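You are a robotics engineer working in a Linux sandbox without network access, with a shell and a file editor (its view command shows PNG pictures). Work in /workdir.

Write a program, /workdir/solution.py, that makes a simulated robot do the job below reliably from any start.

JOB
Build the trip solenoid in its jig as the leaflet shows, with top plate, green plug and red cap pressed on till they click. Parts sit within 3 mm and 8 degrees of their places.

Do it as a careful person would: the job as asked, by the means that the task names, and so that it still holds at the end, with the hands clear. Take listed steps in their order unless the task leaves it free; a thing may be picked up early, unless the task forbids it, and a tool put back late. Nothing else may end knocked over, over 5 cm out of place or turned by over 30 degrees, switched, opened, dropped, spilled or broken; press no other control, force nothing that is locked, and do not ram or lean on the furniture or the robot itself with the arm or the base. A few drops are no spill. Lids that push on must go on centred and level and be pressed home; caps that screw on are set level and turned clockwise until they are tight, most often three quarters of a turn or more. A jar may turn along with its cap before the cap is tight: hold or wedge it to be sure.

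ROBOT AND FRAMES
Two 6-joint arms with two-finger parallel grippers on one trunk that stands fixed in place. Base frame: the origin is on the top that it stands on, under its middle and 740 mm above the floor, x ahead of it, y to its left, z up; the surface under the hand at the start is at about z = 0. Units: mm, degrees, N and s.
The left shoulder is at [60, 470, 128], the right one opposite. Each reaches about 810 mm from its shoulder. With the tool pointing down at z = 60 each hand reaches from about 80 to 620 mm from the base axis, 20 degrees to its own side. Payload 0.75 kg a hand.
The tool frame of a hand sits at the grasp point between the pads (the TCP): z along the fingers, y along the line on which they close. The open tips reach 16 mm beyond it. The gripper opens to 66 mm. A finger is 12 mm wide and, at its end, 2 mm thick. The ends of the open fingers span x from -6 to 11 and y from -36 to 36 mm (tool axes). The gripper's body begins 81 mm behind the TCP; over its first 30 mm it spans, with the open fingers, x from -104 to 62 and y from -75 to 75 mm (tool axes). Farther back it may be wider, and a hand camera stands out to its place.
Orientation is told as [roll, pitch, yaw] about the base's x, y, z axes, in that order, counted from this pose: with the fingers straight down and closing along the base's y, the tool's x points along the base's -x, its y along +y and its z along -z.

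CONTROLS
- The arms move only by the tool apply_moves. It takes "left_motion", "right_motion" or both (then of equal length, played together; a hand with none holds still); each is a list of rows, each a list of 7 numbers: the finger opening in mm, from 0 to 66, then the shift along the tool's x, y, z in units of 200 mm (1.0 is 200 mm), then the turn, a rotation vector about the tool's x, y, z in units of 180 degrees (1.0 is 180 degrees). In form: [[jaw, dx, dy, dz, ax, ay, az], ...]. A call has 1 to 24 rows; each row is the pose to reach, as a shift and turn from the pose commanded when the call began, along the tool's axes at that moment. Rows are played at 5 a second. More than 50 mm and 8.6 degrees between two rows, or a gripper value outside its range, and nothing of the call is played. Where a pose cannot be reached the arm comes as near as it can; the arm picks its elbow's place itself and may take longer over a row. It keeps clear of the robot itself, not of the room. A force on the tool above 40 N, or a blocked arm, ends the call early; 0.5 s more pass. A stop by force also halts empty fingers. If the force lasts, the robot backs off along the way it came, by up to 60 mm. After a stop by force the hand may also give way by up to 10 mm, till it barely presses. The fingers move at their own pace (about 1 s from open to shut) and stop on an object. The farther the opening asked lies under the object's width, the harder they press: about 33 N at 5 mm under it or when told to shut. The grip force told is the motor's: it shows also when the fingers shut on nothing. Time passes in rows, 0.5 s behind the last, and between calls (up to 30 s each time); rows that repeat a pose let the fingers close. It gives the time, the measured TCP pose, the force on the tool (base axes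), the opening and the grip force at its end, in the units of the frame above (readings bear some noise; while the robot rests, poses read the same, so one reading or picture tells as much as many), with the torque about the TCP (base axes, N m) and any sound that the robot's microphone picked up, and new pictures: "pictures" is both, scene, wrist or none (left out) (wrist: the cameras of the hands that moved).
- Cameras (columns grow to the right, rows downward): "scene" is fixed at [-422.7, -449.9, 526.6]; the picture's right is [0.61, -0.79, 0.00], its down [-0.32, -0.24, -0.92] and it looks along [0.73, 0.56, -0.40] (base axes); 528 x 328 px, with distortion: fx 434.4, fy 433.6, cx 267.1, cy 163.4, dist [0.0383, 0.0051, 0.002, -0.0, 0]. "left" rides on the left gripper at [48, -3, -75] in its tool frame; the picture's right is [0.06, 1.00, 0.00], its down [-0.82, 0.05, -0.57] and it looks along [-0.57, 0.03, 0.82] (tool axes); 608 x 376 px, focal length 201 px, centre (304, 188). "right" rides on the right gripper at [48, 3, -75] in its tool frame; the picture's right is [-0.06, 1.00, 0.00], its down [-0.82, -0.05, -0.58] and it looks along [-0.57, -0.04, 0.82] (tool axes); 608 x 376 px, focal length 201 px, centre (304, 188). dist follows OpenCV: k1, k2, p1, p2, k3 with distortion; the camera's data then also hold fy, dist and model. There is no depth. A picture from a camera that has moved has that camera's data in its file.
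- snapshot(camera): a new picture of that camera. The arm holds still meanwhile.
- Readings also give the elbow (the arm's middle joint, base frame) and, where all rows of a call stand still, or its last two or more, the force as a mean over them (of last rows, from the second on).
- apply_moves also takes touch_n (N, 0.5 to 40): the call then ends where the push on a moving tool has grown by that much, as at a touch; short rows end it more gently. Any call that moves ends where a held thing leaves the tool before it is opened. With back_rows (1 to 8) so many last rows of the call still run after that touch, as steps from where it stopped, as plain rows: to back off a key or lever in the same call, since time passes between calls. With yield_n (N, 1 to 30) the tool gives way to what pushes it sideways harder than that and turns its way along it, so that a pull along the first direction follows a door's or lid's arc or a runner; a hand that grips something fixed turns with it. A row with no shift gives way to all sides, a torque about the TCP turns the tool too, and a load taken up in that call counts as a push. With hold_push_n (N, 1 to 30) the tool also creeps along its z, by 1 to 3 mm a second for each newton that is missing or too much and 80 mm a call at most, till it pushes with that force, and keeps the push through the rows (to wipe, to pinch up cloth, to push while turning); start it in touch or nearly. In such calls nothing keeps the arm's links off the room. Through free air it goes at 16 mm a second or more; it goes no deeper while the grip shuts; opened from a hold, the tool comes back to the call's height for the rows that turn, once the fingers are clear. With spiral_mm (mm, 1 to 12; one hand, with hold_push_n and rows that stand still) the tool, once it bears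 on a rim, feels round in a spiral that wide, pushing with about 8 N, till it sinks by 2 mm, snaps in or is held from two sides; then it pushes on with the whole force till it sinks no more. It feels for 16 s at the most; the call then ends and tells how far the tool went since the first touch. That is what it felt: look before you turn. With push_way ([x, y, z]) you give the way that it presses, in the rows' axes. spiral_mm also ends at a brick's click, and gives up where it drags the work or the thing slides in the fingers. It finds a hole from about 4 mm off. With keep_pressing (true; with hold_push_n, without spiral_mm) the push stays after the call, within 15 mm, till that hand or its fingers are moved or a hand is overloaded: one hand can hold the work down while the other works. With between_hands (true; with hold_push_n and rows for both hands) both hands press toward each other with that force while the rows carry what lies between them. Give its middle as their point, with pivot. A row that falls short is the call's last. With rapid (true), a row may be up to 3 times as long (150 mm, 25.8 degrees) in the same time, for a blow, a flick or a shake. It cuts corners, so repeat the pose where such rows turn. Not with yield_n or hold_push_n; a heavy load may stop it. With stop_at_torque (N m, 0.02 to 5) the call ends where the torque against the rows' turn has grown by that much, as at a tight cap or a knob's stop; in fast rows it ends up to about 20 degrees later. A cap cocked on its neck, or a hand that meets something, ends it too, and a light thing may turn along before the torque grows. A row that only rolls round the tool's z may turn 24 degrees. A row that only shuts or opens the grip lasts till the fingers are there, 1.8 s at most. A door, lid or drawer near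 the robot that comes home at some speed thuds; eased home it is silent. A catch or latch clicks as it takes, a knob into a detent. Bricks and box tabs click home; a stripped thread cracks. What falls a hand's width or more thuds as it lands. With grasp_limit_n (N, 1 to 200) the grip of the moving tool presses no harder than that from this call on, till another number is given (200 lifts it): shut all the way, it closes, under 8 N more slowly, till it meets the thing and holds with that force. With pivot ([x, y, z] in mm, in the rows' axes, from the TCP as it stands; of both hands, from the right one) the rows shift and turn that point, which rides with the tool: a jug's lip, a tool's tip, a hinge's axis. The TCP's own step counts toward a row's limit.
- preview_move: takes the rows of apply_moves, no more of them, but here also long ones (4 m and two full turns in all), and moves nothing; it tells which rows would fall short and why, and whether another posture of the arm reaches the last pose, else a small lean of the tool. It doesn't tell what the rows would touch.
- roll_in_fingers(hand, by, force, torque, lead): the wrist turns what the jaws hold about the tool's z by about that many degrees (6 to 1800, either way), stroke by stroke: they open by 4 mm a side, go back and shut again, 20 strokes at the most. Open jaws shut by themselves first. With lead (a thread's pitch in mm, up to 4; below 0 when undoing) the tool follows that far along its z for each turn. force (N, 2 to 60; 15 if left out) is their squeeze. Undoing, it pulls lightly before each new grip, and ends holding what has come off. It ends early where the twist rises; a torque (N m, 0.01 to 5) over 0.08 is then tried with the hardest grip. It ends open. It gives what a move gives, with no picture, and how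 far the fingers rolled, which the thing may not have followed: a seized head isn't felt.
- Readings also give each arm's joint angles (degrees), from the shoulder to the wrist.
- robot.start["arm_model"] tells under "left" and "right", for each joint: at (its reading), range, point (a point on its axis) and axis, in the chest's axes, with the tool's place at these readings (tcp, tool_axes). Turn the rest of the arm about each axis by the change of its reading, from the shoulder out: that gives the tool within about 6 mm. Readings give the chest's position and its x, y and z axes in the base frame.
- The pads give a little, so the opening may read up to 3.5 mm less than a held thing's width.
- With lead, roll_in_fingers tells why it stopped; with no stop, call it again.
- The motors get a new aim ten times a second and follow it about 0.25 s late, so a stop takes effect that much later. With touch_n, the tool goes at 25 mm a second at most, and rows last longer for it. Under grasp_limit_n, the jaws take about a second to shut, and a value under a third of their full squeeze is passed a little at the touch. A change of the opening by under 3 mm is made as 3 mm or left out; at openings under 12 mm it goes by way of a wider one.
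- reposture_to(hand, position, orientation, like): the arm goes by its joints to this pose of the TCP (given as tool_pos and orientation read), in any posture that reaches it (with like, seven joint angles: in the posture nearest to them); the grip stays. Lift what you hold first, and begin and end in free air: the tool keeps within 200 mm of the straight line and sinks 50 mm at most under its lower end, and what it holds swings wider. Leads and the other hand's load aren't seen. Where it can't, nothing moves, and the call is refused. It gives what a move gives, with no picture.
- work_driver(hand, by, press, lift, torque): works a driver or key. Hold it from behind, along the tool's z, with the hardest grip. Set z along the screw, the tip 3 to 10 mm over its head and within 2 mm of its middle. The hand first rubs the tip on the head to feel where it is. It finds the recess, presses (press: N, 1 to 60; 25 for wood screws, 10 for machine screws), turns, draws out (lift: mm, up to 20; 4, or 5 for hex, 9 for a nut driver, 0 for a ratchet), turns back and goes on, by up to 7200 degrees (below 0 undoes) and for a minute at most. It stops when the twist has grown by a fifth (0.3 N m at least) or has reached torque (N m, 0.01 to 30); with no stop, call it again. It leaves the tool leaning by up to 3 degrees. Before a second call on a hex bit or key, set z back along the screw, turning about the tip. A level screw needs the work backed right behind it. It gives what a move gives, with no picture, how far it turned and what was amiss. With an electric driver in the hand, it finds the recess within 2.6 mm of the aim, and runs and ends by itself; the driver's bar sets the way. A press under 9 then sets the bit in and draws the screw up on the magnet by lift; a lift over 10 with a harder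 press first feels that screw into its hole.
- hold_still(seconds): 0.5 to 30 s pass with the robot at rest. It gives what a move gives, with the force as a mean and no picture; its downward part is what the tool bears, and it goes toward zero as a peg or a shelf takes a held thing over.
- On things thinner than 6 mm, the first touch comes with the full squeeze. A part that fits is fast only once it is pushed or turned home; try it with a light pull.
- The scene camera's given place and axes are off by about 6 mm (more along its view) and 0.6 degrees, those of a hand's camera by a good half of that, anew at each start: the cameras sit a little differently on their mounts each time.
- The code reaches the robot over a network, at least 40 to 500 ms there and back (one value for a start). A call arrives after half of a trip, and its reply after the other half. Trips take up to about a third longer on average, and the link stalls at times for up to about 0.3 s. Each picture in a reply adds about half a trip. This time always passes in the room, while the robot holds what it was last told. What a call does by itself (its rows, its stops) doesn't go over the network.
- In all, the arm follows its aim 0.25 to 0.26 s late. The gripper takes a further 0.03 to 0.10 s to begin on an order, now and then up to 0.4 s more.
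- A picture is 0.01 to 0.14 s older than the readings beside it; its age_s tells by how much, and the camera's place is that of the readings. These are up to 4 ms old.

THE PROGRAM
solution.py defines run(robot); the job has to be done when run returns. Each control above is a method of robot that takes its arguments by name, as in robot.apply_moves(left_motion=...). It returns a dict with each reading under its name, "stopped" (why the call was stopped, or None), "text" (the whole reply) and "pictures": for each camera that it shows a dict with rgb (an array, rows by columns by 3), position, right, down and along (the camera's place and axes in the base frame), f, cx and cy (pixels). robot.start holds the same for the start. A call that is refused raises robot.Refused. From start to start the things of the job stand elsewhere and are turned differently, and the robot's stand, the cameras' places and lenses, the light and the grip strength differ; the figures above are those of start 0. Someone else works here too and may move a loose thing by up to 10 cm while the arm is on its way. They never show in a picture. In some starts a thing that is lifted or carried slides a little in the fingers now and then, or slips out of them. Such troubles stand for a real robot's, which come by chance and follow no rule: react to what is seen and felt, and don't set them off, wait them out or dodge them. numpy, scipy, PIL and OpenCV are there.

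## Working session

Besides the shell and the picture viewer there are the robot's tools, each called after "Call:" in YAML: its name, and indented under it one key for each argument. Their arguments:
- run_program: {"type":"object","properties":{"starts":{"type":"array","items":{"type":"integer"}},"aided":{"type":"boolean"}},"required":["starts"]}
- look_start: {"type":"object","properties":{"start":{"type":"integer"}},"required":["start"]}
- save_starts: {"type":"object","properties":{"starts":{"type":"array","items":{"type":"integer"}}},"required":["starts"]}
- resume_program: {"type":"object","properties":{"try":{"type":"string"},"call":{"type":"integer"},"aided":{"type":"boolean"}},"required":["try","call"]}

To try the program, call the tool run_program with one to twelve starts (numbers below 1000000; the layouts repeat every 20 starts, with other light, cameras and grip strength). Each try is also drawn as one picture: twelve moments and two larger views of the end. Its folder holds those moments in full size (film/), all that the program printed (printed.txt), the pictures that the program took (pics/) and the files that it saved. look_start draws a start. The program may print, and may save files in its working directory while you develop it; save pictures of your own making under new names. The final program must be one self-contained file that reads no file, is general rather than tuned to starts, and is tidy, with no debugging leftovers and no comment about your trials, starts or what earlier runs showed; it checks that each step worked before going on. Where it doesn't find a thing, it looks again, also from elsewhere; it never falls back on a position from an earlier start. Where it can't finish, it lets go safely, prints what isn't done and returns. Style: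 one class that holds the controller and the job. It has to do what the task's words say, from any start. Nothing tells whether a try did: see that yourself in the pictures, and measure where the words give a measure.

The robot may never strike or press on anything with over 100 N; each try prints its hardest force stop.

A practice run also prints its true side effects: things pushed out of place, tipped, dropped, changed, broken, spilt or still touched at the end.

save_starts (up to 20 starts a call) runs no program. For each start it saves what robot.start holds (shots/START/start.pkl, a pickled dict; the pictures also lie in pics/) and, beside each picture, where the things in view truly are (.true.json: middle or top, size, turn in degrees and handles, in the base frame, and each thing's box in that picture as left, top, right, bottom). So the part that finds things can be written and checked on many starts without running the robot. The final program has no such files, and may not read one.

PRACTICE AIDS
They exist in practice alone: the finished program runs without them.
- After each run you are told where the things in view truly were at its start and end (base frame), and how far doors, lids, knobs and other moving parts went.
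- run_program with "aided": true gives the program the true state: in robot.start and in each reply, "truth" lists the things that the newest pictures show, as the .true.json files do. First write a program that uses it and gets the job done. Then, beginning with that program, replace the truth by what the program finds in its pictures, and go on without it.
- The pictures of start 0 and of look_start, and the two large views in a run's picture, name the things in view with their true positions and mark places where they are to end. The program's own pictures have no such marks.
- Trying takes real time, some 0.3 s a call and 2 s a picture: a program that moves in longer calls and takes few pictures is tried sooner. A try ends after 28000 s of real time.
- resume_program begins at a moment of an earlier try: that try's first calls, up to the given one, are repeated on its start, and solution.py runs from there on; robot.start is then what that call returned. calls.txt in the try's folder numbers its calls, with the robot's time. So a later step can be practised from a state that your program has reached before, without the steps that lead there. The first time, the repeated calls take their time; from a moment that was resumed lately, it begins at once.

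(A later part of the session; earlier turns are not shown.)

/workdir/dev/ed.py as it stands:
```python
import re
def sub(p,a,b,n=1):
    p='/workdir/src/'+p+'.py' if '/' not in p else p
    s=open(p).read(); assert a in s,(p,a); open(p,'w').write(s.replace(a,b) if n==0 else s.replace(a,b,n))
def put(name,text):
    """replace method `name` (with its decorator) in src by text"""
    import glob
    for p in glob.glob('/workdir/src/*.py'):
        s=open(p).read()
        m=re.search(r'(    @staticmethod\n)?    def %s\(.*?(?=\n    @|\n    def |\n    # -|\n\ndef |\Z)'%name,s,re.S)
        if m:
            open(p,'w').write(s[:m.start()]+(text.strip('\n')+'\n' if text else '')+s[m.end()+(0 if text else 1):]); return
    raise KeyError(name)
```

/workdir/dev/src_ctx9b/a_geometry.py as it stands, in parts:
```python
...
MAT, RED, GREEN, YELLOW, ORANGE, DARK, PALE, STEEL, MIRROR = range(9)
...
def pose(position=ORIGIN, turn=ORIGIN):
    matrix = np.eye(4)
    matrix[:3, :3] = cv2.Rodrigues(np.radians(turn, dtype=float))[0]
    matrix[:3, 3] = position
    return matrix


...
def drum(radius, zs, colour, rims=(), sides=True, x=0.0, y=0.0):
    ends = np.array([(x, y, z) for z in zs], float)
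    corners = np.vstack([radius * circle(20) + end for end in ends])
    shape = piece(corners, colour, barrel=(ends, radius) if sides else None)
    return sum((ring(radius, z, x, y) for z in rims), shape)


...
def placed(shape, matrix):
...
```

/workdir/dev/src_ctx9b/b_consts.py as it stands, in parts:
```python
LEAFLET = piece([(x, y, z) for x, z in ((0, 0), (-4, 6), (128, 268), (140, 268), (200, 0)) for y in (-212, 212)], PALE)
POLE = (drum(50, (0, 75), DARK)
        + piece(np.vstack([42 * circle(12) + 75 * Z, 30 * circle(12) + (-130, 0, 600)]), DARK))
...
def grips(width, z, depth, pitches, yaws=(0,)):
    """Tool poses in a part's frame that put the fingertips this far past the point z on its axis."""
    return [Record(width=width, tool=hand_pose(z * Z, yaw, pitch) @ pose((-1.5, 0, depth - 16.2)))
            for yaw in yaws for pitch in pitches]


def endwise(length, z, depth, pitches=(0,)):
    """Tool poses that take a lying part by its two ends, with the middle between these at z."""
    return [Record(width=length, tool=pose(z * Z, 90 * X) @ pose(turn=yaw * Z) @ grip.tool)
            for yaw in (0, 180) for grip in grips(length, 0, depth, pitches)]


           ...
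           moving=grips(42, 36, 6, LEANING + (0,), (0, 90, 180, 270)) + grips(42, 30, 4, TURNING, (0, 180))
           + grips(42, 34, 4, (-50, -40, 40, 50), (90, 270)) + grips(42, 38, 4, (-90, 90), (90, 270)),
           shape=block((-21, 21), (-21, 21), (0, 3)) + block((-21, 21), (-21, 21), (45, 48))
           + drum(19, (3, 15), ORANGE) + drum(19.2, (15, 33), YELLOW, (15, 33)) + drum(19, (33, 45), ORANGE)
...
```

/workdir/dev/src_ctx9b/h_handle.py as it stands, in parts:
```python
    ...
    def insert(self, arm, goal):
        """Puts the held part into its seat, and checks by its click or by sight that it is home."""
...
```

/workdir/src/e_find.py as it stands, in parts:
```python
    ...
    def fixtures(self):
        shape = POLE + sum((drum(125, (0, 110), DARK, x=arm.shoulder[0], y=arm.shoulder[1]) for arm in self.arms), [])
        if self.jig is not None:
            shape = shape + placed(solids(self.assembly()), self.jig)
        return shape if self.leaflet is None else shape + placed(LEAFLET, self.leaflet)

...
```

```bash
cd /workdir; cat src/g_plan.py; cat dev/mc.py
```

```text
    # ---------------------------------------------------------------------------- planning

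    def strain(self, arm, tool, rise=0.0):
        """How awkward a tool pose is for the arm, also this much higher up; inf out of reach."""
        cost = 0.0
        for height in {0.0, rise}:
            q = self.joints(arm, pose(height * Z) @ tool)
            if q is None:
                return np.inf
            slack = np.minimum(q - JOINT_RANGE[0], JOINT_RANGE[1] - q) / (20, 15, 16, 30, 25, 25)
            cost = max(cost, 4 * (np.maximum(1 - slack, 0) ** 2).sum() + (q[5] / 200) ** 2 + (q[3] / 120) ** 2)
        return cost

    def crowding(self, relief, tool, jaw, target):
        """How cramped a tool pose is, and how badly its camera sees the target; inf where it collides."""
        tips, hand = carry(tool, finger_points(jaw)), carry(tool, HAND_POINTS)
        if self.headroom(relief.tight, tips) < 0 or self.headroom(relief.fair, hand) < 7:
            return np.inf
        sight = np.linspace(target, carry(tool, (48, 0, -75)), 30)
        near = (tips[:, 2] < relief.fair[tuple(self.cells(tips))]).sum()
        return (np.sqrt(near) / 2 + 0.5 * (self.headroom(relief.wide, tips) < 0)
                + 1.0 * (self.headroom(relief.wide, hand) < 7) + 1.5 * (self.headroom(relief.tight, sight) < 0))

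    def options(self, part, where, relief, grips, play, rise):
        """For each arm and grip that can hold the part at this pose: the cost, and the pose to go by."""
        found = {}
        for turn in np.arange(0, 360, 360 / (part.turns or 24)):
            twin = where @ pose(turn=turn * Z)
            for index, grip in enumerate(grips):
                tool = twin @ grip.tool
                if tool[2, 2] < -0.58 and abs(tool[2, 1]) < 0.25:
                    crowding = self.crowding(relief, tool, grip.width + play, carry(twin, 6 * Z)) + 1 + tool[2, 2]
                    for number, arm in enumerate(self.arms * (crowding < np.inf).item()):
                        cost = crowding + self.strain(arm, tool, rise)
                        if cost < found.get((number, index), (np.inf,))[0]:
                            found[number, index] = (cost, twin)
        return found

    def free_spots(self, relief):
        """Places on the bare mat where a part can be set down on its way."""
        room = cv2.distanceTransform((relief.tight <= 0).astype("u1"), cv2.DIST_L2, 3)
        spots = []
        for anchor in ((190, 0), (290, 0), (240, 100), (240, -100), (290, 240), (290, -240)):
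            places = grid(90, 90, 0, 10) + (*anchor, 0)
            free = room[tuple(self.cells(places))]
            best = (np.minimum(free, 70) - 0.3 * norm(places[:, :2] - anchor, axis=1)).argmax()
            if free[best] > 40:
                spots.append(places[best])
        return spots

    def relief_ahead(self, part, cleared):
        """The relief with the parts before this one in their seats, and maybe cleared off the table."""
        earlier = list(itertools.takewhile(part.name.__ne__, PARTS))
        return self.relief([part.name] + earlier * cleared,
                           sum((placed(PARTS[name].shape, self.jig @ PARTS[name].seat) for name in earlier), []))

    def hemmed(self, part):
        """Whether a loose part could not be taken once its turn has come."""
        relief = self.relief_ahead(part, cleared=True)
        return not self.options(part, self.loose[part.name], relief, part.seating + part.moving, 14, 40)

    @staticmethod
    def nearest_rest(part, where):
        """The way of resting that is nearest to a pose of a part, and by how many degrees it is off."""
        downs = [carry(pose(turn=turn * Z), -where[2, :3]) for turn in np.arange(0, 360, 360 / (part.turns or 72))]
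        return min(((rest, min(angle(down, rest) for down in downs)) for rest in part.rests), key=lambda way: way[1])

    def plan(self, part, aside, play):
        """The next move for a loose part, if there is one: into its seat, or to where the next move is easier.

        With aside it is not put in yet; nor is a part that leans on something, till it is laid down properly.
        Play is how much wider than the part the fingers are opened. A grip that keeps failing is shunned.
        """
        lowest, slant = self.nearest_rest(part, self.loose[part.name])
        aside = aside or bool(slant > 6)
        relief, grips = self.relief_ahead(part, cleared=False), part.seating + part.moving
        taking = self.options(part, self.loose[part.name], self.relief([part.name]), grips, play, 40)
        taking = {key: (cost + 4 * max(self.attempts.count((part.name, key)) - 1, 0), twin)
                  for key, (cost, twin) in taking.items()}
        seating = self.options(part, self.jig @ part.seat, relief, part.seating, 8, part.hover + 4 - part.seat[2, 3])
        ends = [(key, cost, twin, True) for key, (cost, twin) in seating.items()]

        def cheapest(options, ends):
            ways = ((options[key][0] + cost, key, twin, seats) for key, cost, twin, seats in ends if key in options)
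            return min(ways, key=lambda way: way[0], default=(np.inf,))

        if taking and (aside or cheapest(taking, ends)[0] > 5):
            rests = np.unique([-Z, lowest, X if lowest[2] > 0.9 and not part.tipping else lowest], axis=0)
            stages = [(self.options(part, pose(spot) @ rest, relief, grips, 14, 40), falls)
                      for downs, falls in ((rests, False), (part.tipping * int(lowest[2] > 0), True))
                      for spot in self.free_spots(relief) for down in downs for rest in self.resting(part, down, 30)]
            stops = {}
            for stage, falls in stages * 3:
                further = 15 if falls else cheapest(stage, ends + list(stops.values()))[0] + 5
                for key, (cost, twin) in stage.items():
                    if cost + further < stops.get(key, (key, np.inf))[1]:
                        stops[key] = (key, cost + further, twin, False)
            ends = ends * (not aside) + list(stops.values())
        cost, *choice = cheapest(taking, ends)
        if not choice:
            return None
        key, goal, seats = choice
        return Record(part=part, key=key, arm=self.arms[key[0]], grip=grips[key[1]], play=play,
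                      start=taking[key][1], goal=goal, seats=seats, cost=cost)

    def next_move(self, part, early):
        """The next move for a part or, if it cannot be taken, for a neighbour that is in its way."""
        gaps = {name: norm(gap(where, self.loose[part.name])[:2]) for name, where in self.loose.items()}
        moves = (self.plan(PARTS[name], early or name != part.name, play)
                 for name in sorted(gaps, key=gaps.get) if gaps[name] < 110 for play in (14, 7))
        return next(filter(None, moves), None)

    def peer(self, target, yaws, pitch, standoff):
        """Takes a picture of a point, from one of these sides if that is handy."""
        relief, choices = self.relief(), []
        sides = [(0, yaw) for yaw in yaws]
        sides += [(5 if turn % 90 == 0 else 8, yaws[0] + turn) for turn in range(30, 360, 30)]
        for (extra, yaw), tilt, back in itertools.product(sides, (0, 12, 25), (0, 40, 90)):
            tool = hand_pose(target, yaw, pitch + tilt) @ pose((0.55 * (standoff + back), 0, -standoff - back))
            extra += tilt / 8 + back / 25 + self.crowding(relief, pose(-15 * Z) @ tool, OPEN, target + 9 * Z)
            choices += [(extra + self.strain(arm, tool, 20) + arm.parked, arm, tool) for arm in self.arms]
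        cost, arm, tool = min(choices, key=lambda choice: choice[0])
        if cost == np.inf:
            raise Setback("no place is found to look from")
        arm.jaw = OPEN
        return self.travel(arm, tool, picture=True)
"""Monte Carlo of the planner: a part has slipped and come to rest somewhere near its place."""
from lib import *
import multiprocessing as mp, copy
RUNS = sorted(glob.glob('runs/036_start*') + glob.glob('runs/037_start20[0-7]'))
def states():
    out = []
    for run in RUNS:
        for f in sorted(glob.glob(run + '/state_*.pkl'), key=lambda f: int(f.split('_')[-1][:-4])):
            out.append(f)
    return out
STATES = states()
def surface(shape):
    pts = []
    for it in solids(shape):
        c = it.corners; r = np.random.default_rng(0); a, b = r.integers(len(c), size=(2, 60)); t = r.random((60, 1))
        pts += [c, c[a] * t + c[b] * (1 - t)]
    return np.vstack(pts)
def case(seed):
    rng = np.random.default_rng(seed); f = STATES[rng.integers(len(STATES))]
    j = SolenoidBuilder.__new__(SolenoidBuilder); j.attempts = []; j.__dict__.update(pickle.load(open(f, 'rb')))
    part = next(p for p in PARTS.values() if p.name not in j.seated)
    if part.name not in j.loose: return None
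    home = j.loose.pop(part.name)[:3, 3] * (1, 1, 0); scen = j.scenery(); pts = surface(part.shape)
    rests = part.rests[:2] if rng.random() < .85 else part.rests
    down = rests[rng.integers(len(rests))] if rng.random() < .5 else rests[min(1, len(rests) - 1)] if part.name in ('plunger', 'spring', 'cap', 'core') else rests[0]
    rest = pose(turn=rng.uniform(0, 360) * Z) @ j.resting(part, down)[0]
    rest = pose(-carry(rest, pts).mean(0) * (1, 1, 0)) @ rest
    way = carry(pose(turn=rng.uniform(0, 360) * Z), X); far = rng.uniform(10, 90); last = None; touch = False
    for d in np.arange(0, far, 1.):
        w = pose(home + d * way) @ rest
        if distance(scen, carry(w, pts)) < .3:
            if last is not None: touch = True; break
        else: last = w
    if last is None: return None
    j.loose[part.name] = last
    return j, part, f, touch
def step(j, part):
    if hasattr(j, 'next_move'): return j.next_move(part, False)
    gaps = {name: norm(gap(where, j.loose[part.name])[:2]) for name, where in j.loose.items()}
    return next(filter(None, (j.plan(PARTS[name], name != part.name) for name in sorted(gaps, key=gaps.get) if gaps[name] < 110)), None)
def trial(seed):
    c = case(seed)
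    if c is None: return None
    j, part, f, touch = c; log = []; t0 = time.process_time(); w = j.loose[part.name]
    for k in range(8):
        m = step(j, part)
        if m is None: log.append('NONE'); break
        log.append(m.part.name + ('!' if m.seats else '>' if m.grip is None else '') + ('' if m.grip is None else f"{m.grip.width:g}"))
        if m.seats: break
        j.loose[m.part.name] = m.goal if j.nearest_rest(m.part, m.goal)[1] < 6 else j.grounded(m.part, pose(m.goal[:3, 3]) @ swing(m.goal[:3, 2], Z) @ pose(turn=turn_of(m.goal)))
    return seed, part.name, bool(m and m.seats), touch, log, w[:3, 3].round().tolist(), round(w[2, 2], 1), round(time.process_time() - t0)
if __name__ == '__main__':
    seeds = eval(sys.argv[1]); cv2.setNumThreads(1)
    with mp.Pool(int(os.environ.get('P', 4))) as p: R = [r for r in p.imap_unordered(trial, seeds) if r]
    R.sort(); pickle.dump(R, open('dev/mc.pkl', 'wb'))
    for r in R:
        if not r[2] or len(sys.argv) > 2: print(*r)
    print(len(R), 'cases', sum(not r[2] for r in R), 'fail; touching', sum(r[3] for r in R), sum(r[3] and not r[2] for r in R), 'moves', np.mean([len(r[4]) for r in R if r[2]]).round(2), 'cpu', np.mean([r[7] for r in R]).round(1))
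    print([r[0] for r in R if not r[2]])
```

```bash
cd /workdir; cat > /tmp/e.py <<'EOF'
import sys; sys.path.insert(0,'dev')
from ed import *
sub('b_consts','POLE = (drum','ARM_FOOT = drum(122, (0, 20), DARK) + drum(82, (20, 110), DARK)\nPOLE = (drum')
sub('e_find','sum((drum(125, (0, 110), DARK, x=arm.shoulder[0], y=arm.shoulder[1]) for arm in self.arms), [])','sum((placed(ARM_FOOT, pose(arm.shoulder * (1, 1, 0))) for arm in self.arms), [])')
sub('b_consts',"+ grips(42, 38, 4, (-90, 90), (90, 270)),","+ grips(42, 38, 4, (-90, 90), (90, 270))\n           + endwise(48, 24, -6, range(0, 360, 30)),")
EOF
python /tmp/e.py; cat dev/build.sh; cat dev/final.sh; cat dev/selfhit.py; cat dev/noplan.py; cat dev/lib.py | head -30
```

```text
#!/bin/bash
# usage: build.sh BODY [RUN CALL]
cd /workdir
if [ -n "$2" ]; then R="('$2', $3)"; else R=None; fi
(cat src/*.py dev/tail.py; echo "RESUME = $R"; cat dev/$1.py) > solution.py
python -m py_compile solution.py
#!/bin/bash
cd /workdir && cat src/*.py > solution.py && python -m py_compile solution.py && md5sum solution.py
from lib import *
j=SolenoidBuilder
for p in PARTS.values():
    out=[]
    for i,g in enumerate(p.seating+p.moving):
        pts=carry(g.tool,finger_points(min(66,g.width+14))); d=distance(p.shape,pts); shut=distance(p.shape,carry(g.tool,finger_points(g.width)))
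        if d<4 or shut<-1: out.append(f"{i}: w{g.width} app {g.tool[:3,2].round(2)} close {g.tool[:3,1].round()} open {d:.1f} shut {shut:.1f}")
    print(p.name,len(p.seating+p.moving)); [print('   ',o) for o in out]
from lib import *
def state(run,n):
    ds=[d for d in pickle.load(open(f'runs/{run}/data.pkl','rb'))[0] if d['kind'] in ('examine','askew') and d['n']<=n and d['pose'] is not None]; d=ds[-1]
    st=sorted((int(f.split('_')[-1][:-4]),f) for f in glob.glob(f'runs/{run}/state_*.pkl')); f=[f for k,f in st if k<=n][-1]
    j=SolenoidBuilder.__new__(SolenoidBuilder); j.attempts=[]; j.__dict__.update(pickle.load(open(f,'rb')))
    j.loose=dict(d['loose']); j.loose[d['name']]=d['pose']; j.seated={k:PARTS[k].seat for k in d['seated']}
    return j,PARTS[d['name']]
def explain(j,part):
    print(part.name,j.loose[part.name][:3].round(2).tolist(),'jig',j.jig[:2,3],'leaflet',j.leaflet[:2,3]); print({k:v[:2,3].round().tolist() for k,v in j.loose.items()})
    relief=j.relief([part.name]); grips=part.seating+part.moving; where=j.loose[part.name]
    for turn in np.arange(0,360,360/(part.turns or 24)):
        for i,g in enumerate(grips):
            tool=where@pose(turn=turn*Z)@g.tool
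            if tool[2,2]<-.58 and abs(tool[2,1])<.25:
                tips,hand=carry(tool,finger_points(g.width+7)),carry(tool,HAND_POINTS)
                print('  ',i,turn,f'w{g.width} tilt {angle(tool[:3,2],-Z):.0f} tips {j.headroom(relief.tight,tips):.1f} hand {j.headroom(relief.fair,hand):.1f}',[round(float(j.strain(a,tool,40)),1) for a in j.arms],[j.inverse(a,tool).round().astype(int).tolist() for a in j.arms if norm(a.shoulder-tool[:3,3])<520])
if __name__=='__main__':
    j,part=state(sys.argv[1],int(sys.argv[2])); explain(j,part)
    for k in range(6):
        m=j.next_move(part,False); print(' plan',m and (m.part.name,m.arm.name,m.key,m.play,round(m.cost,1),m.goal[:3,3],m.goal[:3,2],m.seats))
        if not m or m.seats: break
        j.loose[m.part.name]=m.goal
import pickle,glob,json,sys,time,numpy as np
from PIL import Image, ImageDraw
np.set_printoptions(precision=2, suppress=True, linewidth=200)
import os; os.chdir('/workdir')
exec(''.join(open(f).read() for f in sorted(glob.glob('/workdir/src/*.py'))))
def load(run): return pickle.load(open(glob.glob(f'/workdir/runs/{run}/log.pkl')[0],'rb'))
def layout(s):
    T={}
    for f in glob.glob(f'shots/{s%20}/**/*.true.json',recursive=True):
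        for t in json.load(open(f))['things']: T[t['name'].split()[-1]]=t
    return T
def shots_of(j,log):
    out=[]
    for k,r in enumerate(log):
        for a in j.arms:
            if a.name+'_tool_pos' in r and a.name in r.get('pictures',{}):
                j.read(a,r); s=j.shot(a,r); s.k=k; s.reply=r; out.append(s)
    return out
def sheet(ims,cols,out='pics/m.png'):
    ims=[Image.fromarray(i) if isinstance(i,np.ndarray) else i for i in ims]
    W=max(i.width for i in ims);H=max(i.height for i in ims)
    M=Image.new('RGB',(W*cols,H*((len(ims)+cols-1)//cols)))
    for i,im in enumerate(ims): M.paste(im,((i%cols)*W,(i//cols)*H))
    M.save(out)
SURV=sorted(x.split('/')[1] for x in glob.glob('runs/01[01]_start*'))
PAL=np.array([[40,60,120],[255,0,0],[0,255,0],[255,255,0],[255,140,0],[0,0,0],[230,230,230],[90,0,90]],'u1')
def overlay(j,view,shape,half=None,size=400,centre=None,labels=False):
    P,uv,n=j.outline(view,shape)
    off,g=j.nearest_edges(j.smoothed(view.shot),uv,n,1.5) if len(uv) else ([],[])
    if not len(uv): half=half or 150; centre=(304,188) if centre is None else centre
```

```bash
cd /workdir; sed -n 130,260p src/e_find.py; cat src/h_handle.py
```

```text
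                and green[:2].mean(1).max() < 0.6 * np.percentile(green[2], 70))

    def glance(self, part, where, facing=None):
        """Looks across a part's corner, toward a given point if there is one.

        Gives the view, and the fits of the ways in which the part may rest near this pose, the best first.
        """
        middle, level = carry(where, corners_of(part.shape).mean(0)), where[:2, abs(where[2, :3]).argmin()]
        yaws = np.degrees(np.arctan2(level[1], level[0])) + np.arange(45, 360, 90)
        if facing is not None:
            yaws = [max(yaws, key=lambda yaw: carry(pose(turn=yaw * Z), X) @ (facing - middle))]
        view = self.view(self.peer(middle, yaws, -20, 55), self.scenery(part.name))
        places = [place for place in self.patches(part, view) if norm((place - middle)[:2]) < 45]
        fits = [self.track(part, view.shot, guess, 7) for place in places for down in part.rests
                for _, guess in self.guesses(part, view, place, [down])[:3]]
        return view, sorted((found for found in fits if found.score > 0.3), key=lambda found: -found.score)

    @staticmethod
    def grounded(part, where):
        return pose(-carry(where, corners_of(part.shape))[:, 2].min() * Z) @ where

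    def examine(self, part, where):
        """Tells from looks from the side and from above how a part lies near this pose; None if it does not."""
        _, fits = self.glance(part, where)
        if not fits:
            return None
        shot = self.peer(carry(fits[0].pose, corners_of(part.shape).mean(0)), range(0, 360, 45), 22, 55)
        for found in fits:
            again = self.track(part, shot, self.grounded(part, found.pose), 7)
            usual = angle(carry(found.pose, part.rests[0]) - found.pose[:3, 3], -Z) < 20
            found.pose, found.score = again.pose, found.score * again.score * (1.25 if usual else 1)
        best = max(fits, key=lambda found: found.score)
        return self.grounded(part, best.pose) if best.score > 0.1 else None

    def examine_plug(self, plug, where):
        """Tells how the plug lies near this pose, by looking for its screws from two sides; None if it does not."""
        found = facing = None
        for _ in range(2):
            view, fits = self.glance(plug, where, facing)
            if not fits:
                break
            found = where = self.grounded(plug, fits[0].pose)
            for turn in (pose(11 * Z, degrees * X) @ pose(-11 * Z) for degrees in (0, 90, 180, 270)):
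                if self.screws_show(view, fits[0].pose @ turn):
                    return where @ turn
            facing = view.camera[:3, 3]
        return found

    def track_askew(self, part, view, guess, slack):
        """Fits a part that may be this many degrees off the guess in any way, with a score as in track."""
        centre = corners_of(part.shape).mean(0)
        for step in (slack, slack / 2):
            turned = [nudged(guess, np.r_[ORIGIN, turn], carry(guess, centre)) for turn in step * grid(1, 1, 1, 1)]
            _, guess = self.search([view], part.shape, turned, grid(4, 4, 4, 1) * (1, 1, 2) * step / 8)
        found = self.fit([view], part.shape, guess, (4, 4, 6, 6, 6, 6), carry(guess, centre))
        found.score = self.likeness(view, placed(solids(part.shape), found.pose), 0.5)[0] * found.support
        return found

    def examine_askew(self, part, where):
        """Tells from two looks how a part leans on something near this pose; None if it does not."""
        mark, guesses = carry(where, part.key[1]), None
        for pitch, slack in ((5, 8), (25, 6)):
            view = self.view(self.peer(mark, range(0, 360, 45), pitch, 65), self.scenery(part.name))
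            guesses = guesses or [guess for _, guess in self.guesses(part, view, mark, SLANTS)[:12]]
            fits = sorted((self.track_askew(part, view, guess, slack) for guess in guesses), key=lambda fit: -fit.score)
            guesses = [found.pose for found in fits[:5] if found.score > 0.45]
            if not guesses:
                return None
        return guesses[0]

    def find_in_jig(self, part, shot, heights):
        """The part's pose in the jig's frame if it stands at one of these heights over its seat, else None."""
        jig = self.sight_seat(shot, placed(part.shape, self.jig @ part.seat), self.jig)
        if jig is None:
            return None
        view = self.view(shot, placed(self.assembly(but=part.name), jig))
        guesses = [jig @ pose((height - part.seat[2, 3]) * Z) @ part.seat for height in heights]
        spread, reaches = (0.5, 0.5, 0.2, 0.7, 0.7, 1.5), (2, 2, 1.5, 1.5)
        best = max((self.fit([view], part.shape, guess, spread, guess[:3, 3], None, reaches) for guess in guesses),
                   key=lambda found: found.support)
        there = best.support > 0.35 and self.presence(view, placed(solids(part.shape), best.pose)) > 0.07
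        return inv(jig) @ best.pose if there else None

    def lookouts(self, near):
        """Sets of pictures: round a point, then of the whole table."""
        if near is not None:
            yield [self.peer(near * (1, 1, 0), yaws, 0, 190) for yaws in ((-70, -40, -130), (70, 40, 130))]
        for height in (220, 290):
            yield [shot for arm in self.arms for shot in self.sweep(arm, height)]

    def seek(self, part):
        """Finds a part whose place, or the way it lies, is not sure."""
        last = self.lost.get(part.name)
        if last is not None and norm(last[:2, 3] - self.jig[:2, 3]) < 45:
            shot = self.peer((self.jig @ part.seat)[:3, 3], (0, -30, 30), 0, 90)
            where = self.find_in_jig(part, shot, [part.seat[2, 3] + 1.5 * part.clicks, *part.gates])
            if where is not None and not part.clicks and norm(where[:3, 3] - part.seat[:3, 3]) < 2.5:
                self.seated[part.name] = part.seat
            elif where is not None:
                self.loose[part.name] = self.jig @ where
            if where is not None:
                return
        examine = self.examine_plug if part.name == "plug" else self.examine
        found = None if last is None or last[2, 3] > 30 else examine(part, last)
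        lookouts = self.lookouts(None if last is None else last[:3, 3])
        while found is None:
            shots = next(lookouts, None)
            if shots is None:
                raise Unfinished(f"the {part.name} is not found")
            candidates = self.candidates(part, shots, part.rests)
            looks = itertools.chain((examine(part, guess) for _, guess in candidates[:3]),
                                    (self.examine_askew(part, guess) for _, guess in candidates[:2]))
            found = next((look for look in looks if look is not None), None)
        self.loose[part.name] = found

    def notice(self, shot, place, blockers=()):
        """Makes sure that no other part has been put near a place where the hand is to go down."""
        for name, where in self.loose.items():
            for score, found in self.candidates(PARTS[name], [shot], [-where[2, :3].round()], blockers)[:1]:
                if score > 0.6 and norm(found[:2, 3] - place[:2]) < 80 and norm(found[:2, 3] - where[:2, 3]) > 30:
                    self.lost[name] = found
                    del self.loose[name]
                    raise Setback(f"the {name} seems to have been moved")

    # ---------------------------------------------------------------------- handling parts

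    def pick(self, move):
        """Takes a loose part with the planned grip and lifts it."""
        part, arm, grip, where = move.part, move.arm, move.grip, move.start
        arm.jaw = min(OPEN, grip.width + move.play)
        tips, top = carry(where @ grip.tool, 16 * Z)[2], carry(where, corners_of(part.shape))[:, 2].max()
        shot = self.travel(arm, self.raised(arm, where @ grip.tool, max(top + 18, 62) - tips), picture=True)
        self.notice(shot, where[:3, 3])
        for slack, rise in ((12, top + 6 - tips), (4, 0), (1, None)):
            found = self.track(part, shot, where, slack, move.start[2, 3])
            if found.score < 0.2:
                raise Setback(f"the {part.name} is not where it was")
            where = found.pose
            if slack == 12 and part.turns and where[2, 2] > 0.9:
                self.check_turn(part, shot, where)
            if part.name == "plug" and move.seats and slack == 4 and not self.screws_show(self.view(shot), where):
                raise Setback("the plug's screws are not up")
            if rise is not None:
                shot = self.slide(arm, self.raised(arm, where @ grip.tool, rise), picture=True)
        self.settle(arm, where @ grip.tool, PADS, 0.7)
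        held = inv(self.tool(arm)) @ where
        held = pose(-carry(held @ grip.tool, PADS)[1] * Y) @ held
        arm.held = Record(part=part, pose=held, taken=held, width=grip.width, origin=move.start)
        del self.loose[part.name]
        self.check_hold(arm, self.grip(arm, max(grip.width - 9, 0), picture=True))
        arm.held.taken = arm.held.pose
        self.check_hold(arm, self.slide(arm, self.raised(arm, self.tool(arm), 35), picture=True))

    @staticmethod
    def holds(arm):
        return arm.held is not None and -4.8 < arm.width - arm.held.width < 2.5

    def check_hold(self, arm, shot):
        """Measures anew how the part lies between the fingers; gives the view from the tool and the fit."""
        held = arm.held
        if not self.holds(arm):
            raise Setback(f"the {held.part.name} is not in the hand")
        view = self.view(shot, placed(self.scenery(), inv(self.tool(arm))), np.eye(4))
        found = self.fit([view], held.part.shape, held.pose, (0.7, 0.3, 0.15, 0.8, 0.8, 1), PADS, held.taken)
        held.pose = found.pose
        return view, found

    def check_slide(self, arm, shot):
        """Measures the hold, and allows for the part having slid down or tipped in it."""
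        held, (view, found) = arm.held, self.check_hold(arm, shot)
        drops = np.outer(np.arange(-2, 7.5, 0.5), -self.tool(arm)[2, :3] * (1, 0, 1))
        turns = [ORIGIN, *np.kron([[-2], [-1], [1], [2]], [3.5 * Y, 3 * Z])[:8 * (held.part.turns > 0)]]
        guesses = [nudged(held.pose, np.r_[ORIGIN, turn], PADS) for turn in turns]
        slid = self.fit([view], held.part.shape, self.search([view], held.part.shape, guesses, drops)[1],
                        (0.4, 0.3, 0.7, 0.8, 1.5 if held.part.turns else 0.8, 1), PADS)
        change = gap(found.pose, slid.pose)
        if (slid.support - found.support > max(0.08, 0.28 * (1 - found.support))
                and (norm(change[:3]) > 1 or norm(change[3:]) > 1.5)):
            held.pose = held.taken = slid.pose

    def foot(self, arm):
        return carry(self.tool(arm), arm.held.pose[:3, 3])

    def descend(self, arm, goal):
        """Lowers the held part by a few millimetres, chiefly by the shoulder; tells how far it stays above the goal."""
        path = np.linspace(arm.q, self.steer(arm, goal @ inv(arm.held.pose), arm.held.pose[:3, 3]), 7)
        self.drive(arm, path[1:], free=False)
        return self.foot(arm)[2] - goal[2, 3]

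    def touch_down(self, arm, goal):
        """Lowers the held part toward a pose, and on past it, until it rests on something."""
        if not any(self.descend(arm, pose(-depth * Z) @ goal) > 4.5 for depth in np.arange(4.5, 50, 3)):
            raise Setback(f"the {arm.held.part.name} meets no ground")

    def disown(self, arm):
        """Notes where the part was when it left the hand."""
        self.lost[arm.held.part.name], arm.held = self.tool(arm) @ arm.held.pose, None

    def let_go(self, arm, play):
        """Opens the fingers a little and draws them up."""
        self.relax(arm)
        self.grip(arm, min(OPEN, arm.held.width + play))
        self.disown(arm)
        return self.slide(arm, self.raised(arm, self.tool(arm), 40), picture=True, free=False)

    def set_down(self, arm, goal):
        """Sets the held part down on the table. Unless it is seen to stay as it was put, it has to be sought."""
        part, held = arm.held.part, arm.held
        shot = self.travel(arm, self.raised(arm, goal @ inv(held.pose), 55), picture=True)
        self.check_hold(arm, shot)
        self.notice(shot, goal[:3, 3], placed(part.shape, self.tool(arm) @ held.pose))
        self.slide(arm, pose(12 * Z) @ goal @ inv(held.pose))
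        self.settle(arm, pose(5 * Z) @ goal @ inv(held.pose), held.pose[:3, 3], 2)
        self.touch_down(arm, goal)
        where = pose((self.foot(arm) - goal[:3, 3]) * (1, 1, 0)) @ goal
        shot = self.let_go(arm, 14)
        if self.nearest_rest(part, where)[1] < 6 and self.track(part, shot, where, 6).score > 0.2:
            self.loose[part.name] = where

    # --------------------------------------------------------------------------- inserting

    def sight_seat(self, shot, blockers, guess):
        """The jig's pose as told by the yoke, which has some play on its base; None if it is not seen well.

        The jig is taken to be level, since the calibrated arm knows its tilt better than a picture does.
        """
        jig = self.sight_jig(shot, blockers, guess)
        if jig is None:
            return None
        middle = carry(jig, 30 * Z)
        jig = self.fit([self.view(shot, blockers)], self.assembly(), pose(middle - 30 * Z, turn_of(jig) * Z),
                       (5, 5, 5, 0.03, 0.03, 1.2), middle, reaches=(2, 2, 1.5, 1.5)).pose
        return self.fit([self.view(shot, blockers + placed(BASE, jig))], self.assembly(YOKE), jig,
                        (0.5, 0.5, 0.02, 0.01, 0.01, 0.5), jig[:3, 3], reaches=(2, 1.5, 1.5)).pose

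    def aim(self, arm, shot, seat):
        """Measures the held part and its seat in one picture; tells whether the seat was seen."""
        self.check_slide(arm, shot)
        jig = self.sight_seat(shot, placed(arm.held.part.shape, self.tool(arm) @ arm.held.pose), seat.jig)
        seat.jig = seat.jig if jig is None else pose(seat.rise * Z) @ jig
        return jig is not None

    @staticmethod
    def above(seat, height, offset=ORIGIN):
        """The pose of a part on the way to its seat, with its foot at this height in the jig."""
        return seat.jig @ pose(offset + (height - seat.pose[2, 3]) * Z) @ seat.pose

    def height(self, arm, seat):
        """How high the held part's foot is in the jig. A part that has clicked is home."""
        return seat.pose[2, 3] if self.clicked else carry(inv(seat.jig), self.foot(arm))[2]

    def poise(self, arm, goal, tolerance):
        self.settle(arm, goal @ inv(arm.held.pose), arm.held.pose[:3, 3], tolerance)

    def back_off(self, arm, goal):
        """Draws the held part up from what it rests on, then brings it to a pose."""
        rise = goal[2, 3] - self.foot(arm)[2]
        if rise > 1.5:
            self.drive(arm, [self.steer(arm, pose(rise * Z) @ self.tool(arm), arm.held.pose[:3, 3])], free=False)
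        self.poise(arm, goal, 0.6)

    def feel(self, arm, seat, gate):
        """Rests the held part on the rim beside its opening, to learn its height.

        A small error is put down to the jig's height, the rest to the part's distance from the camera.
        """
        held, aside = arm.held, carry(inv(seat.jig), self.tool(arm)[:3, 1] + seat.jig[:3, 3]) * (5.5, 5.5, 0)
        self.poise(arm, self.above(seat, gate + 5, aside), 1)
        self.touch_down(arm, self.above(seat, gate, aside))
        error = self.height(arm, seat) - gate
        if abs(error) > 7:
            raise Setback(f"the {held.part.name} is not held as it seems")
        seat.rise = np.clip(0.6 * error, -1, 1)
        seat.jig = pose(seat.rise * Z) @ seat.jig
        sight = carry(held.pose, corners_of(held.part.shape).mean(0)) - arm.mount[:3, 3]
        shift = pose(sight * (error - seat.rise) / -(self.tool(arm)[2, :3] @ sight))
        held.pose, held.taken = shift @ held.pose, shift @ held.taken
        self.back_off(arm, self.above(seat, gate + 3.5))

    def thread(self, arm, seat, gate):
        """Dabs the held part round an opening at this height until it goes in."""
        inside = gate - min(3, 0.55 * (gate - seat.pose[2, 3]))
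        if self.height(arm, seat) < inside:
            return
        for count, offset in enumerate(PECKS):
            self.back_off(arm, self.above(seat, gate + 3, offset))
            if count % 3 == 0:
                self.aim(arm, self.look(arm), seat)
                self.poise(arm, self.above(seat, gate + 3, offset), 0.6)
            for depth in (5, 8):
                self.descend(arm, self.above(seat, gate - depth, offset))
                if self.height(arm, seat) < inside:
                    return
                if self.height(arm, seat) > gate - 0.8:
                    break
        raise Setback(f"the {arm.held.part.name} does not go in")

    def feed(self, arm, seat, goal):
        """Lowers the held part to this height in short steps, and frees it where it catches."""
        for _ in range(16):
            height = self.height(arm, seat)
            if height < goal + 3.5:
                return
            step = max(goal, height - 9)
            self.slide(arm, self.above(seat, step) @ inv(arm.held.pose), 3, free=False)
            if self.height(arm, seat) > step + 3.5 and self.descend(arm, self.above(seat, step - 2)) > 5:
                self.thread(arm, seat, self.height(arm, seat))
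        raise Setback(f"the {arm.held.part.name} sticks on its way")

    def press(self, arm, seat):
        """Sets the part on its seat. If it has to click, pushes ever harder until it does or the fingers slide."""
        part, floor = arm.held.part, seat.pose[2, 3]
        if not self.clicked:
            self.touch_down(arm, self.above(seat, floor))
        rest, height = arm.q, self.height(arm, seat)
        if height > floor + 2.5 + 2 * part.clicks:
            raise Setback(f"the {part.name} does not go home")
        for force in range(10, 38, 3) if part.clicks else ():
            if self.clicked or (part.name in FREE_TOPS and self.height(arm, seat) < height - 4):
                break
            self.lean(arm, rest, arm.held.pose[:3, 3], force)

    def shift_to_top(self, arm, seat):
        """Lets go of a part that stands on its catch, and shuts the fingers over the middle of its top.

        From here on the part counts as riding just under the fingertips.
        """
        held = arm.held
        self.relax(arm)
        self.grip(arm, held.width + 8)
        tips = carry(inv(held.pose), finger_points(0))
        tip = tips[tips[:, 2] < tips[:, 2].min() + 1].mean(0)
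        held.pose = held.pose @ pose(tip - corners_of(held.part.shape)[:, 2].max() * Z)
        self.back_off(arm, self.above(seat, seat.pose[2, 3] + 9))
        self.grip(arm, 0)
        self.poise(arm, self.above(seat, seat.pose[2, 3] + 5), 0.6)

    def work_home(self, arm, seat):
        """Takes the held part down through its openings and onto its seat."""
        for gate in arm.held.part.gates:
            self.feed(arm, seat, gate + 3)
            self.thread(arm, seat, gate)
        self.feed(arm, seat, seat.pose[2, 3] + 1)
        self.press(arm, seat)

    @staticmethod
    def insist(step, arm, seat):
        """Makes a step, and makes it again if the force limit has stopped it."""
        for _ in range(4):
            with suppress(Overload):
                return step(arm, seat)
        raise Setback(f"the {arm.held.part.name} meets too much force")

    def insert(self, arm, goal):
        """Puts the held part into its seat, and checks by its click or by sight that it is home."""
        part, seat = arm.held.part, Record(jig=self.jig, pose=inv(self.jig) @ goal, rise=0.0)
        hover = self.above(seat, part.hover, part.seat[:3, 3] * (0.2, 0.2, 0))
        if not self.aim(arm, self.travel(arm, hover @ inv(arm.held.pose), picture=True), seat):
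            raise Setback("the jig is not seen well")
        if part.felt:
            self.feel(arm, seat, part.gates[0])
        else:
            self.poise(arm, self.above(seat, part.gates[0] + 4), 1.5)
        self.insist(self.work_home, arm, seat)
        if part.name in FREE_TOPS and not self.clicked:
            self.shift_to_top(arm, seat)
            self.insist(self.press, arm, seat)
        if part.clicks:
            if not self.clicked:
                raise Setback(f"the {part.name} does not click")
            self.seated[part.name] = part.seat
        shot = self.let_go(arm, 8)
        if not part.clicks and self.find_in_jig(part, shot, [part.seat[2, 3]]) is None:
            raise Setback(f"the {part.name} is not seen in its seat")
        self.seated[part.name] = part.seat
```

```bash
cd /workdir; cat src/i_job.py src/j_run.py src/f_motion.py
```

```text
    # ----------------------------------------------------------------------------- the job

    def sweep(self, arm, height):
        """Pictures of this arm's half of the table."""
        self.make_room(arm)
        self.park(arm)
        arm.jaw = OPEN
        shots = [self.slide(arm, hand_pose((230, arm.side * y, height), arm.side * yaw, pitch), 35, picture=True)
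                 for y, pitch, yaw in ((360, 25, 0), (360, 0, 0), (360, -25, 0), (130, -25, 0), (130, 0, 0),
                                       (130, 25, 0), (130, 0, -60), (200, -20, -90))]
        arm.parked = False
        return shots

    def survey(self):
        """Looks over the table with both hands, calibrates them, and finds the jig, the leaflet and the parts."""
        for arm in self.arms:
            self.slide(arm, hand_pose((230, self.tool(arm)[1, 3], 240)), 35)
            self.park(arm)
        shots = []
        for arm in self.arms:
            own = self.sweep(arm, 220)
            self.calibrate_mount(arm, own[:3])
            if not self.find_jig(own) and not self.find_jig(self.sweep(arm, 290)):
                raise Unfinished("the jig is not found")
            shots += own
        self.find_leaflet(shots)
        for name in ("coil", "plate", "plug", "cap", "core", "plunger", "spring"):
            for _, where in self.candidates(PARTS[name], shots, PARTS[name].rests[:1])[:1]:
                self.loose[name] = where
        return True

    def put_back(self, arm):
        """Lifts a hand from its work, and sets what it still holds down where it was taken."""
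        self.relax(arm)
        if arm.held and arm.held.part.clicks and self.clicked:
            self.seated[arm.held.part.name] = arm.held.part.seat
            self.let_go(arm, 8)
        self.grip(arm, arm.jaw)
        if arm.held and not self.holds(arm):
            self.disown(arm)
        self.slide(arm, self.raised(arm, self.tool(arm), 30), 5, free=False)
        if arm.held:
            self.set_down(arm, arm.held.origin)

    def put_down(self, arm):
        """Lowers what a hand holds till it rests on something, and lets go of it there."""
        if arm.held:
            with suppress(Setback):
                for _ in range(25):
                    if self.descend(arm, pose(-9 * Z) @ self.tool(arm) @ arm.held.pose) > 5:
                        break
            self.let_go(arm, 14)

    def recover(self):
        """After a setback: frees the hands, and doubts the place of the part that was being handled."""
        for arm in self.arms:
            if not arm.parked:
                self.put_back(arm)
        if self.subject in self.loose:
            self.lost[self.subject] = self.loose.pop(self.subject)

    def advance(self, part, early=False):
        """Makes one move for a part, or for a neighbour that is in its way; tells if no more are needed.

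        Before its turn, a part is only moved from a place where it would be hemmed in later.
        """
        self.subject, self.clicked = part.name, False
        for name in dict.fromkeys([*self.lost, part.name]):
            if name not in self.loose and name not in self.seated:
                self.seek(PARTS[name])
        if part.name in self.seated or (early and not self.hemmed(part)):
            return True
        self.calibrate_joints()
        move = self.next_move(part, early)
        if move is None:
            raise Setback(f"no way is found to take the {part.name} where it lies")
        self.subject = move.part.name
        self.attempts.append((move.part.name, move.key))
        self.pick(move)
        self.clicked = False
        (self.insert if move.seats else self.set_down)(move.arm, move.goal)
        self.attempts.clear()
        return part.name in self.seated

    def persist(self, step, *arguments, tries=16):
        """Repeats a step until it tells that it is through, and recovers from each setback.

        A view so poor that a fit has no solution counts as a setback too.
        """
        for _ in range(tries):
            try:
                if self.troubled:
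                    self.recover()
                self.troubled = False
                if step(*arguments):
                    return
            except (Setback, np.linalg.LinAlgError) as trouble:
                print(f"Trying again: {trouble}")
                self.troubled = True
        raise Unfinished("too many tries have failed")

    def prepare(self):
        """Finds everything, and moves the parts that would be hemmed in later."""
        self.persist(self.survey, tries=3)
        for part in PARTS.values():
            with suppress(Unfinished):
                self.persist(self.advance, part, True, tries=5)

    def install(self, part):
        """Puts a part into its seat. One that does not stand upright is looked at closely first."""
        if part.name in self.loose and self.loose[part.name][2, 2] < 0.9:
            self.lost[part.name] = self.loose.pop(part.name)
        self.persist(self.advance, part)

    def build(self):
        """Does the job in the leaflet's order, and ends with the hands empty and clear."""
        try:
            self.prepare()
            for part in PARTS.values():
                self.install(part)
            print("The solenoid is built.")
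        except Unfinished as trouble:
            missing = ", ".join(name for name in PARTS if name not in self.seated)
            print(f"Not done, as {trouble}. Still to be put in: {missing}.")
        finally:
            for arm, step in itertools.product(self.arms, (self.put_back, self.put_down, self.park)):
                if not arm.parked:
                    with suppress(Setback):
                        step(arm)


def run(robot):
    SolenoidBuilder(robot).build()

    # ------------------------------------------------------------- moving among the things

    def relief(self, but=(), extra=()):
        """Height maps of all that stands on the table, widened by a small, a middling and a large margin."""
        heights = np.zeros(MAP_SIZE, "f4")
        for item in solids([*self.scenery(*but), *extra]):
            cells = self.cells(item.corners)
            box = tuple(slice(low, high + 1) for low, high in zip(cells.min(1), cells.max(1)))
            x, y = (axis - origin for axis, origin in zip(np.ogrid[box], MAP_ORIGIN))
            a, b, c, d = item.planes.T[..., None, None] + 1e-9
            levels, upper = -(a * x + b * y + d) / c, c.ravel() > 0
            top = levels[upper].min(0)
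            heights[box] = np.maximum(heights[box], top * (top > levels[~upper].max(0)))
        return Record(**{name: cv2.dilate(heights, np.ones((2 * margin + 1,) * 2))
                         for name, margin in (("tight", 2), ("fair", 7), ("wide", 15))})

    @staticmethod
    def cells(points):
        return np.clip(points[..., :2].round() + MAP_ORIGIN, 0, MAP_SIZE - 1).astype(int).T

    def headroom(self, heights, points):
        return (points[:, 2] - heights[tuple(self.cells(points))]).min()

    def raised(self, arm, tool, rise):
        """The tool higher up, and drawn toward the middle of the arm's reach as far as needed."""
        inward = (arm.shoulder - tool[:3, 3]) * (1, 1, 0)
        inward *= np.sign(norm(inward) - 350) / norm(inward)
        choices = (pose(max(rise, 0) * Z + pull * inward) @ tool for pull in range(0, 160, 10))
        return next((choice for choice in choices if self.joints(arm, choice) is not None), tool)

    def travel(self, arm, goal, picture=False):
        """Takes the tool up, across and down to a pose, with the other arm out of the way."""
        self.make_room(arm)
        arm.parked = False
        return self.drive(arm, self.route(arm, goal), picture)

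    def make_room(self, arm):
        for other in self.arms:
            if other is not arm and not other.parked:
                self.park(other)

    def park(self, arm):
        self.drive(arm, self.route(arm, hand_pose((230, 400 * arm.side, 230))))
        arm.parked = True

    def route(self, arm, goal):
        """Joint readings along the lowest way to a pose that keeps the hand and its load clear of all things."""
        heights = self.relief().wide
        points = np.vstack([HAND_POINTS, finger_points(max(arm.jaw, arm.width))])
        if arm.held:
            points = np.vstack([points, carry(arm.held.pose, corners_of(arm.held.part.shape))])
        if self.joints(arm, goal) is None:
            raise Setback(f"the {arm.name} arm cannot reach a pose")
        hub = hand_pose((230, 250 * arm.side, 150))
        for hubs, lowest in itertools.product(([], [hub]), (62, 92, 128, 170, 220)):
            stops = [self.raised(arm, tool, lowest - carry(tool, points)[:, 2].min())
                     for tool in (self.tool(arm), *hubs, goal)]
            legs, q = [], arm.q
            for stop in stops + [goal]:
                leg = self.straight(arm, q, stop) or [q]
                legs.append(leg if abs(leg[-1] - q).max() > 0.01 else [])
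                q = leg[-1]
            if all(self.headroom(heights, carry(self.tool(arm, q), points)) > 12 for leg in legs[1:-1] for q in leg):
                return sum(legs, []) or [q]
        raise Setback(f"the {arm.name} arm finds no clear way")

    def steer(self, arm, goal, point, level=False):
        """Joint readings that bring a point on the tool to its place in a goal pose close by.

        This is left to the wrist, whose joints run the most freely, and the height to the shoulder.
        """
        used, weights = [3, 4, 5] if level else [1, 3, 4, 5], np.array([1, 1, not level, 0.05, 0.05, 0.7])
        q = arm.q.copy()
        q[used] += np.linalg.lstsq(self.jacobian(arm, point)[:, used] * weights[:, None],
                                   gap(self.tool(arm), goal, point) * weights, rcond=0.02)[0]
        return q

    def settle(self, arm, goal, point, tolerance):
        """Brings a point that rides with the tool to its place in the goal pose."""
        for turn in range(5):
            error = gap(self.tool(arm), goal, point)
            if turn < 2 and (norm(error[:2]) > 4 or abs(error[2]) > 5 or norm(error[3:5]) > 1.4):
                self.slide(arm, goal)
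            elif norm(error[:2]) > tolerance or abs(error[2]) > 1.5 or abs(error[5]) > 0.6:
                self.drive(arm, [self.steer(arm, goal, point, level=abs(error[2]) < 1.5)])
            else:
                break

    def lean(self, arm, rest, point, force):
        """Pushes down this hard at a point that rides with the tool and is blocked at these joint readings.

        The shoulder's friction is met only by half, since it counts toward the force limit.
        """
        lead = np.degrees(self.jacobian(arm, point)[2]) / 1000 * -force / STIFFNESS
        aim = rest + arm.sag + lead + np.clip(lead, -arm.friction, arm.friction) * (1, 0.5, 1, 1, 1, 1)
        self.play(arm, [*np.linspace(arm.aim, aim, 4)[1:], aim, aim])

    def relax(self, arm):
        """Takes all push off the tool, without moving it."""
        self.play(arm, np.linspace(arm.aim, arm.q + arm.sag, 5)[1:])

    def look(self, arm):
        return self.shot(arm, self.ask(self.robot.snapshot, camera=arm.name))
```

```bash
cd /workdir/dev; export OMP_NUM_THREADS=1; python selfhit.py; python noplan.py 043_start404 200 | cut -c1-220; nproc
```

```text
core 17
    3: w16 app [0.64 0.   0.77] close [0. 1. 0.] open 2.0 shut -0.3
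    4: w16 app [0.77 0.   0.64] close [0. 1. 0.] open 2.2 shut -0.2
    11: w16 app [-0.77  0.    0.64] close [0. 1. 0.] open 2.1 shut 0.1
    12: w16 app [-0.64  0.    0.77] close [0. 1. 0.] open 2.0 shut -0.8
spring 15
coil 70
plunger 15
plate 21
    0: w25.6 app [ 0.  0. -1.] close [0. 1. 0.] open 1.2 shut 0.2
    1: w25.6 app [ 0.  0. -1.] close [-0.  1.  0.] open 1.2 shut 0.2
    2: w25.6 app [ 0.  0. -1.] close [-1.  1.  0.] open 1.3 shut 0.2
    3: w25.6 app [ 0.  0. -1.] close [-1.  0.  0.] open 1.3 shut 0.2
    4: w25.6 app [-0.  0. -1.] close [-1. -0.  0.] open 1.3 shut 0.2
    5: w25.6 app [-0.  0. -1.] close [-0. -1.  0.] open 1.2 shut 0.2
    6: w25.6 app [ 0.34  0.   -0.94] close [0. 1. 0.] open 0.5 shut 0.1
    7: w25.6 app [-0.34  0.   -0.94] close [0. 1. 0.] open 1.0 shut 0.1
    8: w25.6 app [ 0.3   0.17 -0.94] close [-0.  1.  0.] open 0.5 shut 0.2
    9: w25.6 app [-0.3  -0.17 -0.94] close [-0.  1.  0.] open 1.1 shut 0.2
    10: w25.6 app [ 0.17  0.3  -0.94] close [-1.  1.  0.] open 0.5 shut 0.2
    11: w25.6 app [-0.17 -0.3  -0.94] close [-1.  1.  0.] open 1.1 shut 0.2
    12: w25.6 app [ 0.    0.34 -0.94] close [-1.  0.  0.] open 0.5 shut 0.1
    13: w25.6 app [-0.   -0.34 -0.94] close [-1.  0.  0.] open 1.1 shut 0.1
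    14: w25.6 app [-0.17  0.3  -0.94] close [-1. -0.  0.] open 0.5 shut 0.2
    15: w25.6 app [ 0.17 -0.3  -0.94] close [-1. -0.  0.] open 1.1 shut 0.2
    16: w25.6 app [-0.3   0.17 -0.94] close [-0. -1.  0.] open 0.5 shut 0.2
    17: w25.6 app [ 0.3  -0.17 -0.94] close [-0. -1.  0.] open 1.1 shut 0.2
plug 38
cap 15
coil [[0.99, -0.0, 0.16, 199.36], [-0.16, 0.0, 0.99, 320.07], [-0.0, -1.0, 0.0, 21.01]] jig [246.94  49.58] leaflet [372. 100.]
{'plate': [194.0, -123.0], 'plug': [234.0, 145.0], 'plunger': [285.0, -103.0], 'cap': [330.0, -28.0], 'coil': [199.0, 320.0]}
   34 0.0 w42 tilt 40 tips 15.2 hand -45.6 [0.2, inf] [[7, 1, 146, -48, 57, -39]]
   35 0.0 w42 tilt 50 tips 12.6 hand -60.8 [0.2, inf] [[15, 10, 146, -52, 63, -25]]
   40 0.0 w42 tilt 50 tips 13.9 hand -58.5 [1.6, inf] [[14, 9, 146, -52, 63, 154]]
   41 0.0 w42 tilt 40 tips 14.1 hand -43.7 [0.7, inf] [[6, 0, 146, -48, 57, 140]]
   42 0.0 w42 tilt 0 tips 16.8 hand 88.2 [0.3, inf] [[-37, -8, 139, 0, 49, -118]]
   45 0.0 w42 tilt 0 tips 16.8 hand 88.2 [0.1, inf] [[-38, -8, 139, 0, 49, 61]]
   46 0.0 w48 tilt 0 tips 26.8 hand 88.2 [0.0, inf] [[-41, -8, 137, 0, 51, -32]]
   47 0.0 w48 tilt 30 tips 24.0 hand 49.2 [0.0, inf] [[-30, 15, 120, -10, 74, -15]]
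   57 0.0 w48 tilt 30 tips 23.2 hand -21.5 [0.7, inf] [[-72, -21, 153, 42, 42, -93]]
   58 0.0 w48 tilt 0 tips 26.8 hand 98.2 [0.7, inf] [[-42, -8, 137, 0, 51, 148]]
   59 0.0 w48 tilt 30 tips 24.0 hand -52.3 [0.8, inf] [[-73, -21, 153, 42, 42, 85]]
   69 0.0 w48 tilt 30 tips 23.2 hand 66.2 [3.8, inf] [[-30, 14, 120, -10, 74, 165]]
 plan ('coil', 'left', (0, 46), 14, np.float64(13.5), array([160., 170.,  21.]), array([0.87, 0.5 , 0.  ]), False)
 plan ('coil', 'left', (0, 41), 14, np.float64(8.4), array([160.  , 170.  ,   0.05]), array([0., 0., 1.]), False)
 plan ('coil', 'left', (0, 0), 14, np.float64(2.1), array([246.94,  49.58,  16.  ]), array([0., 0., 1.]), True)
1
```

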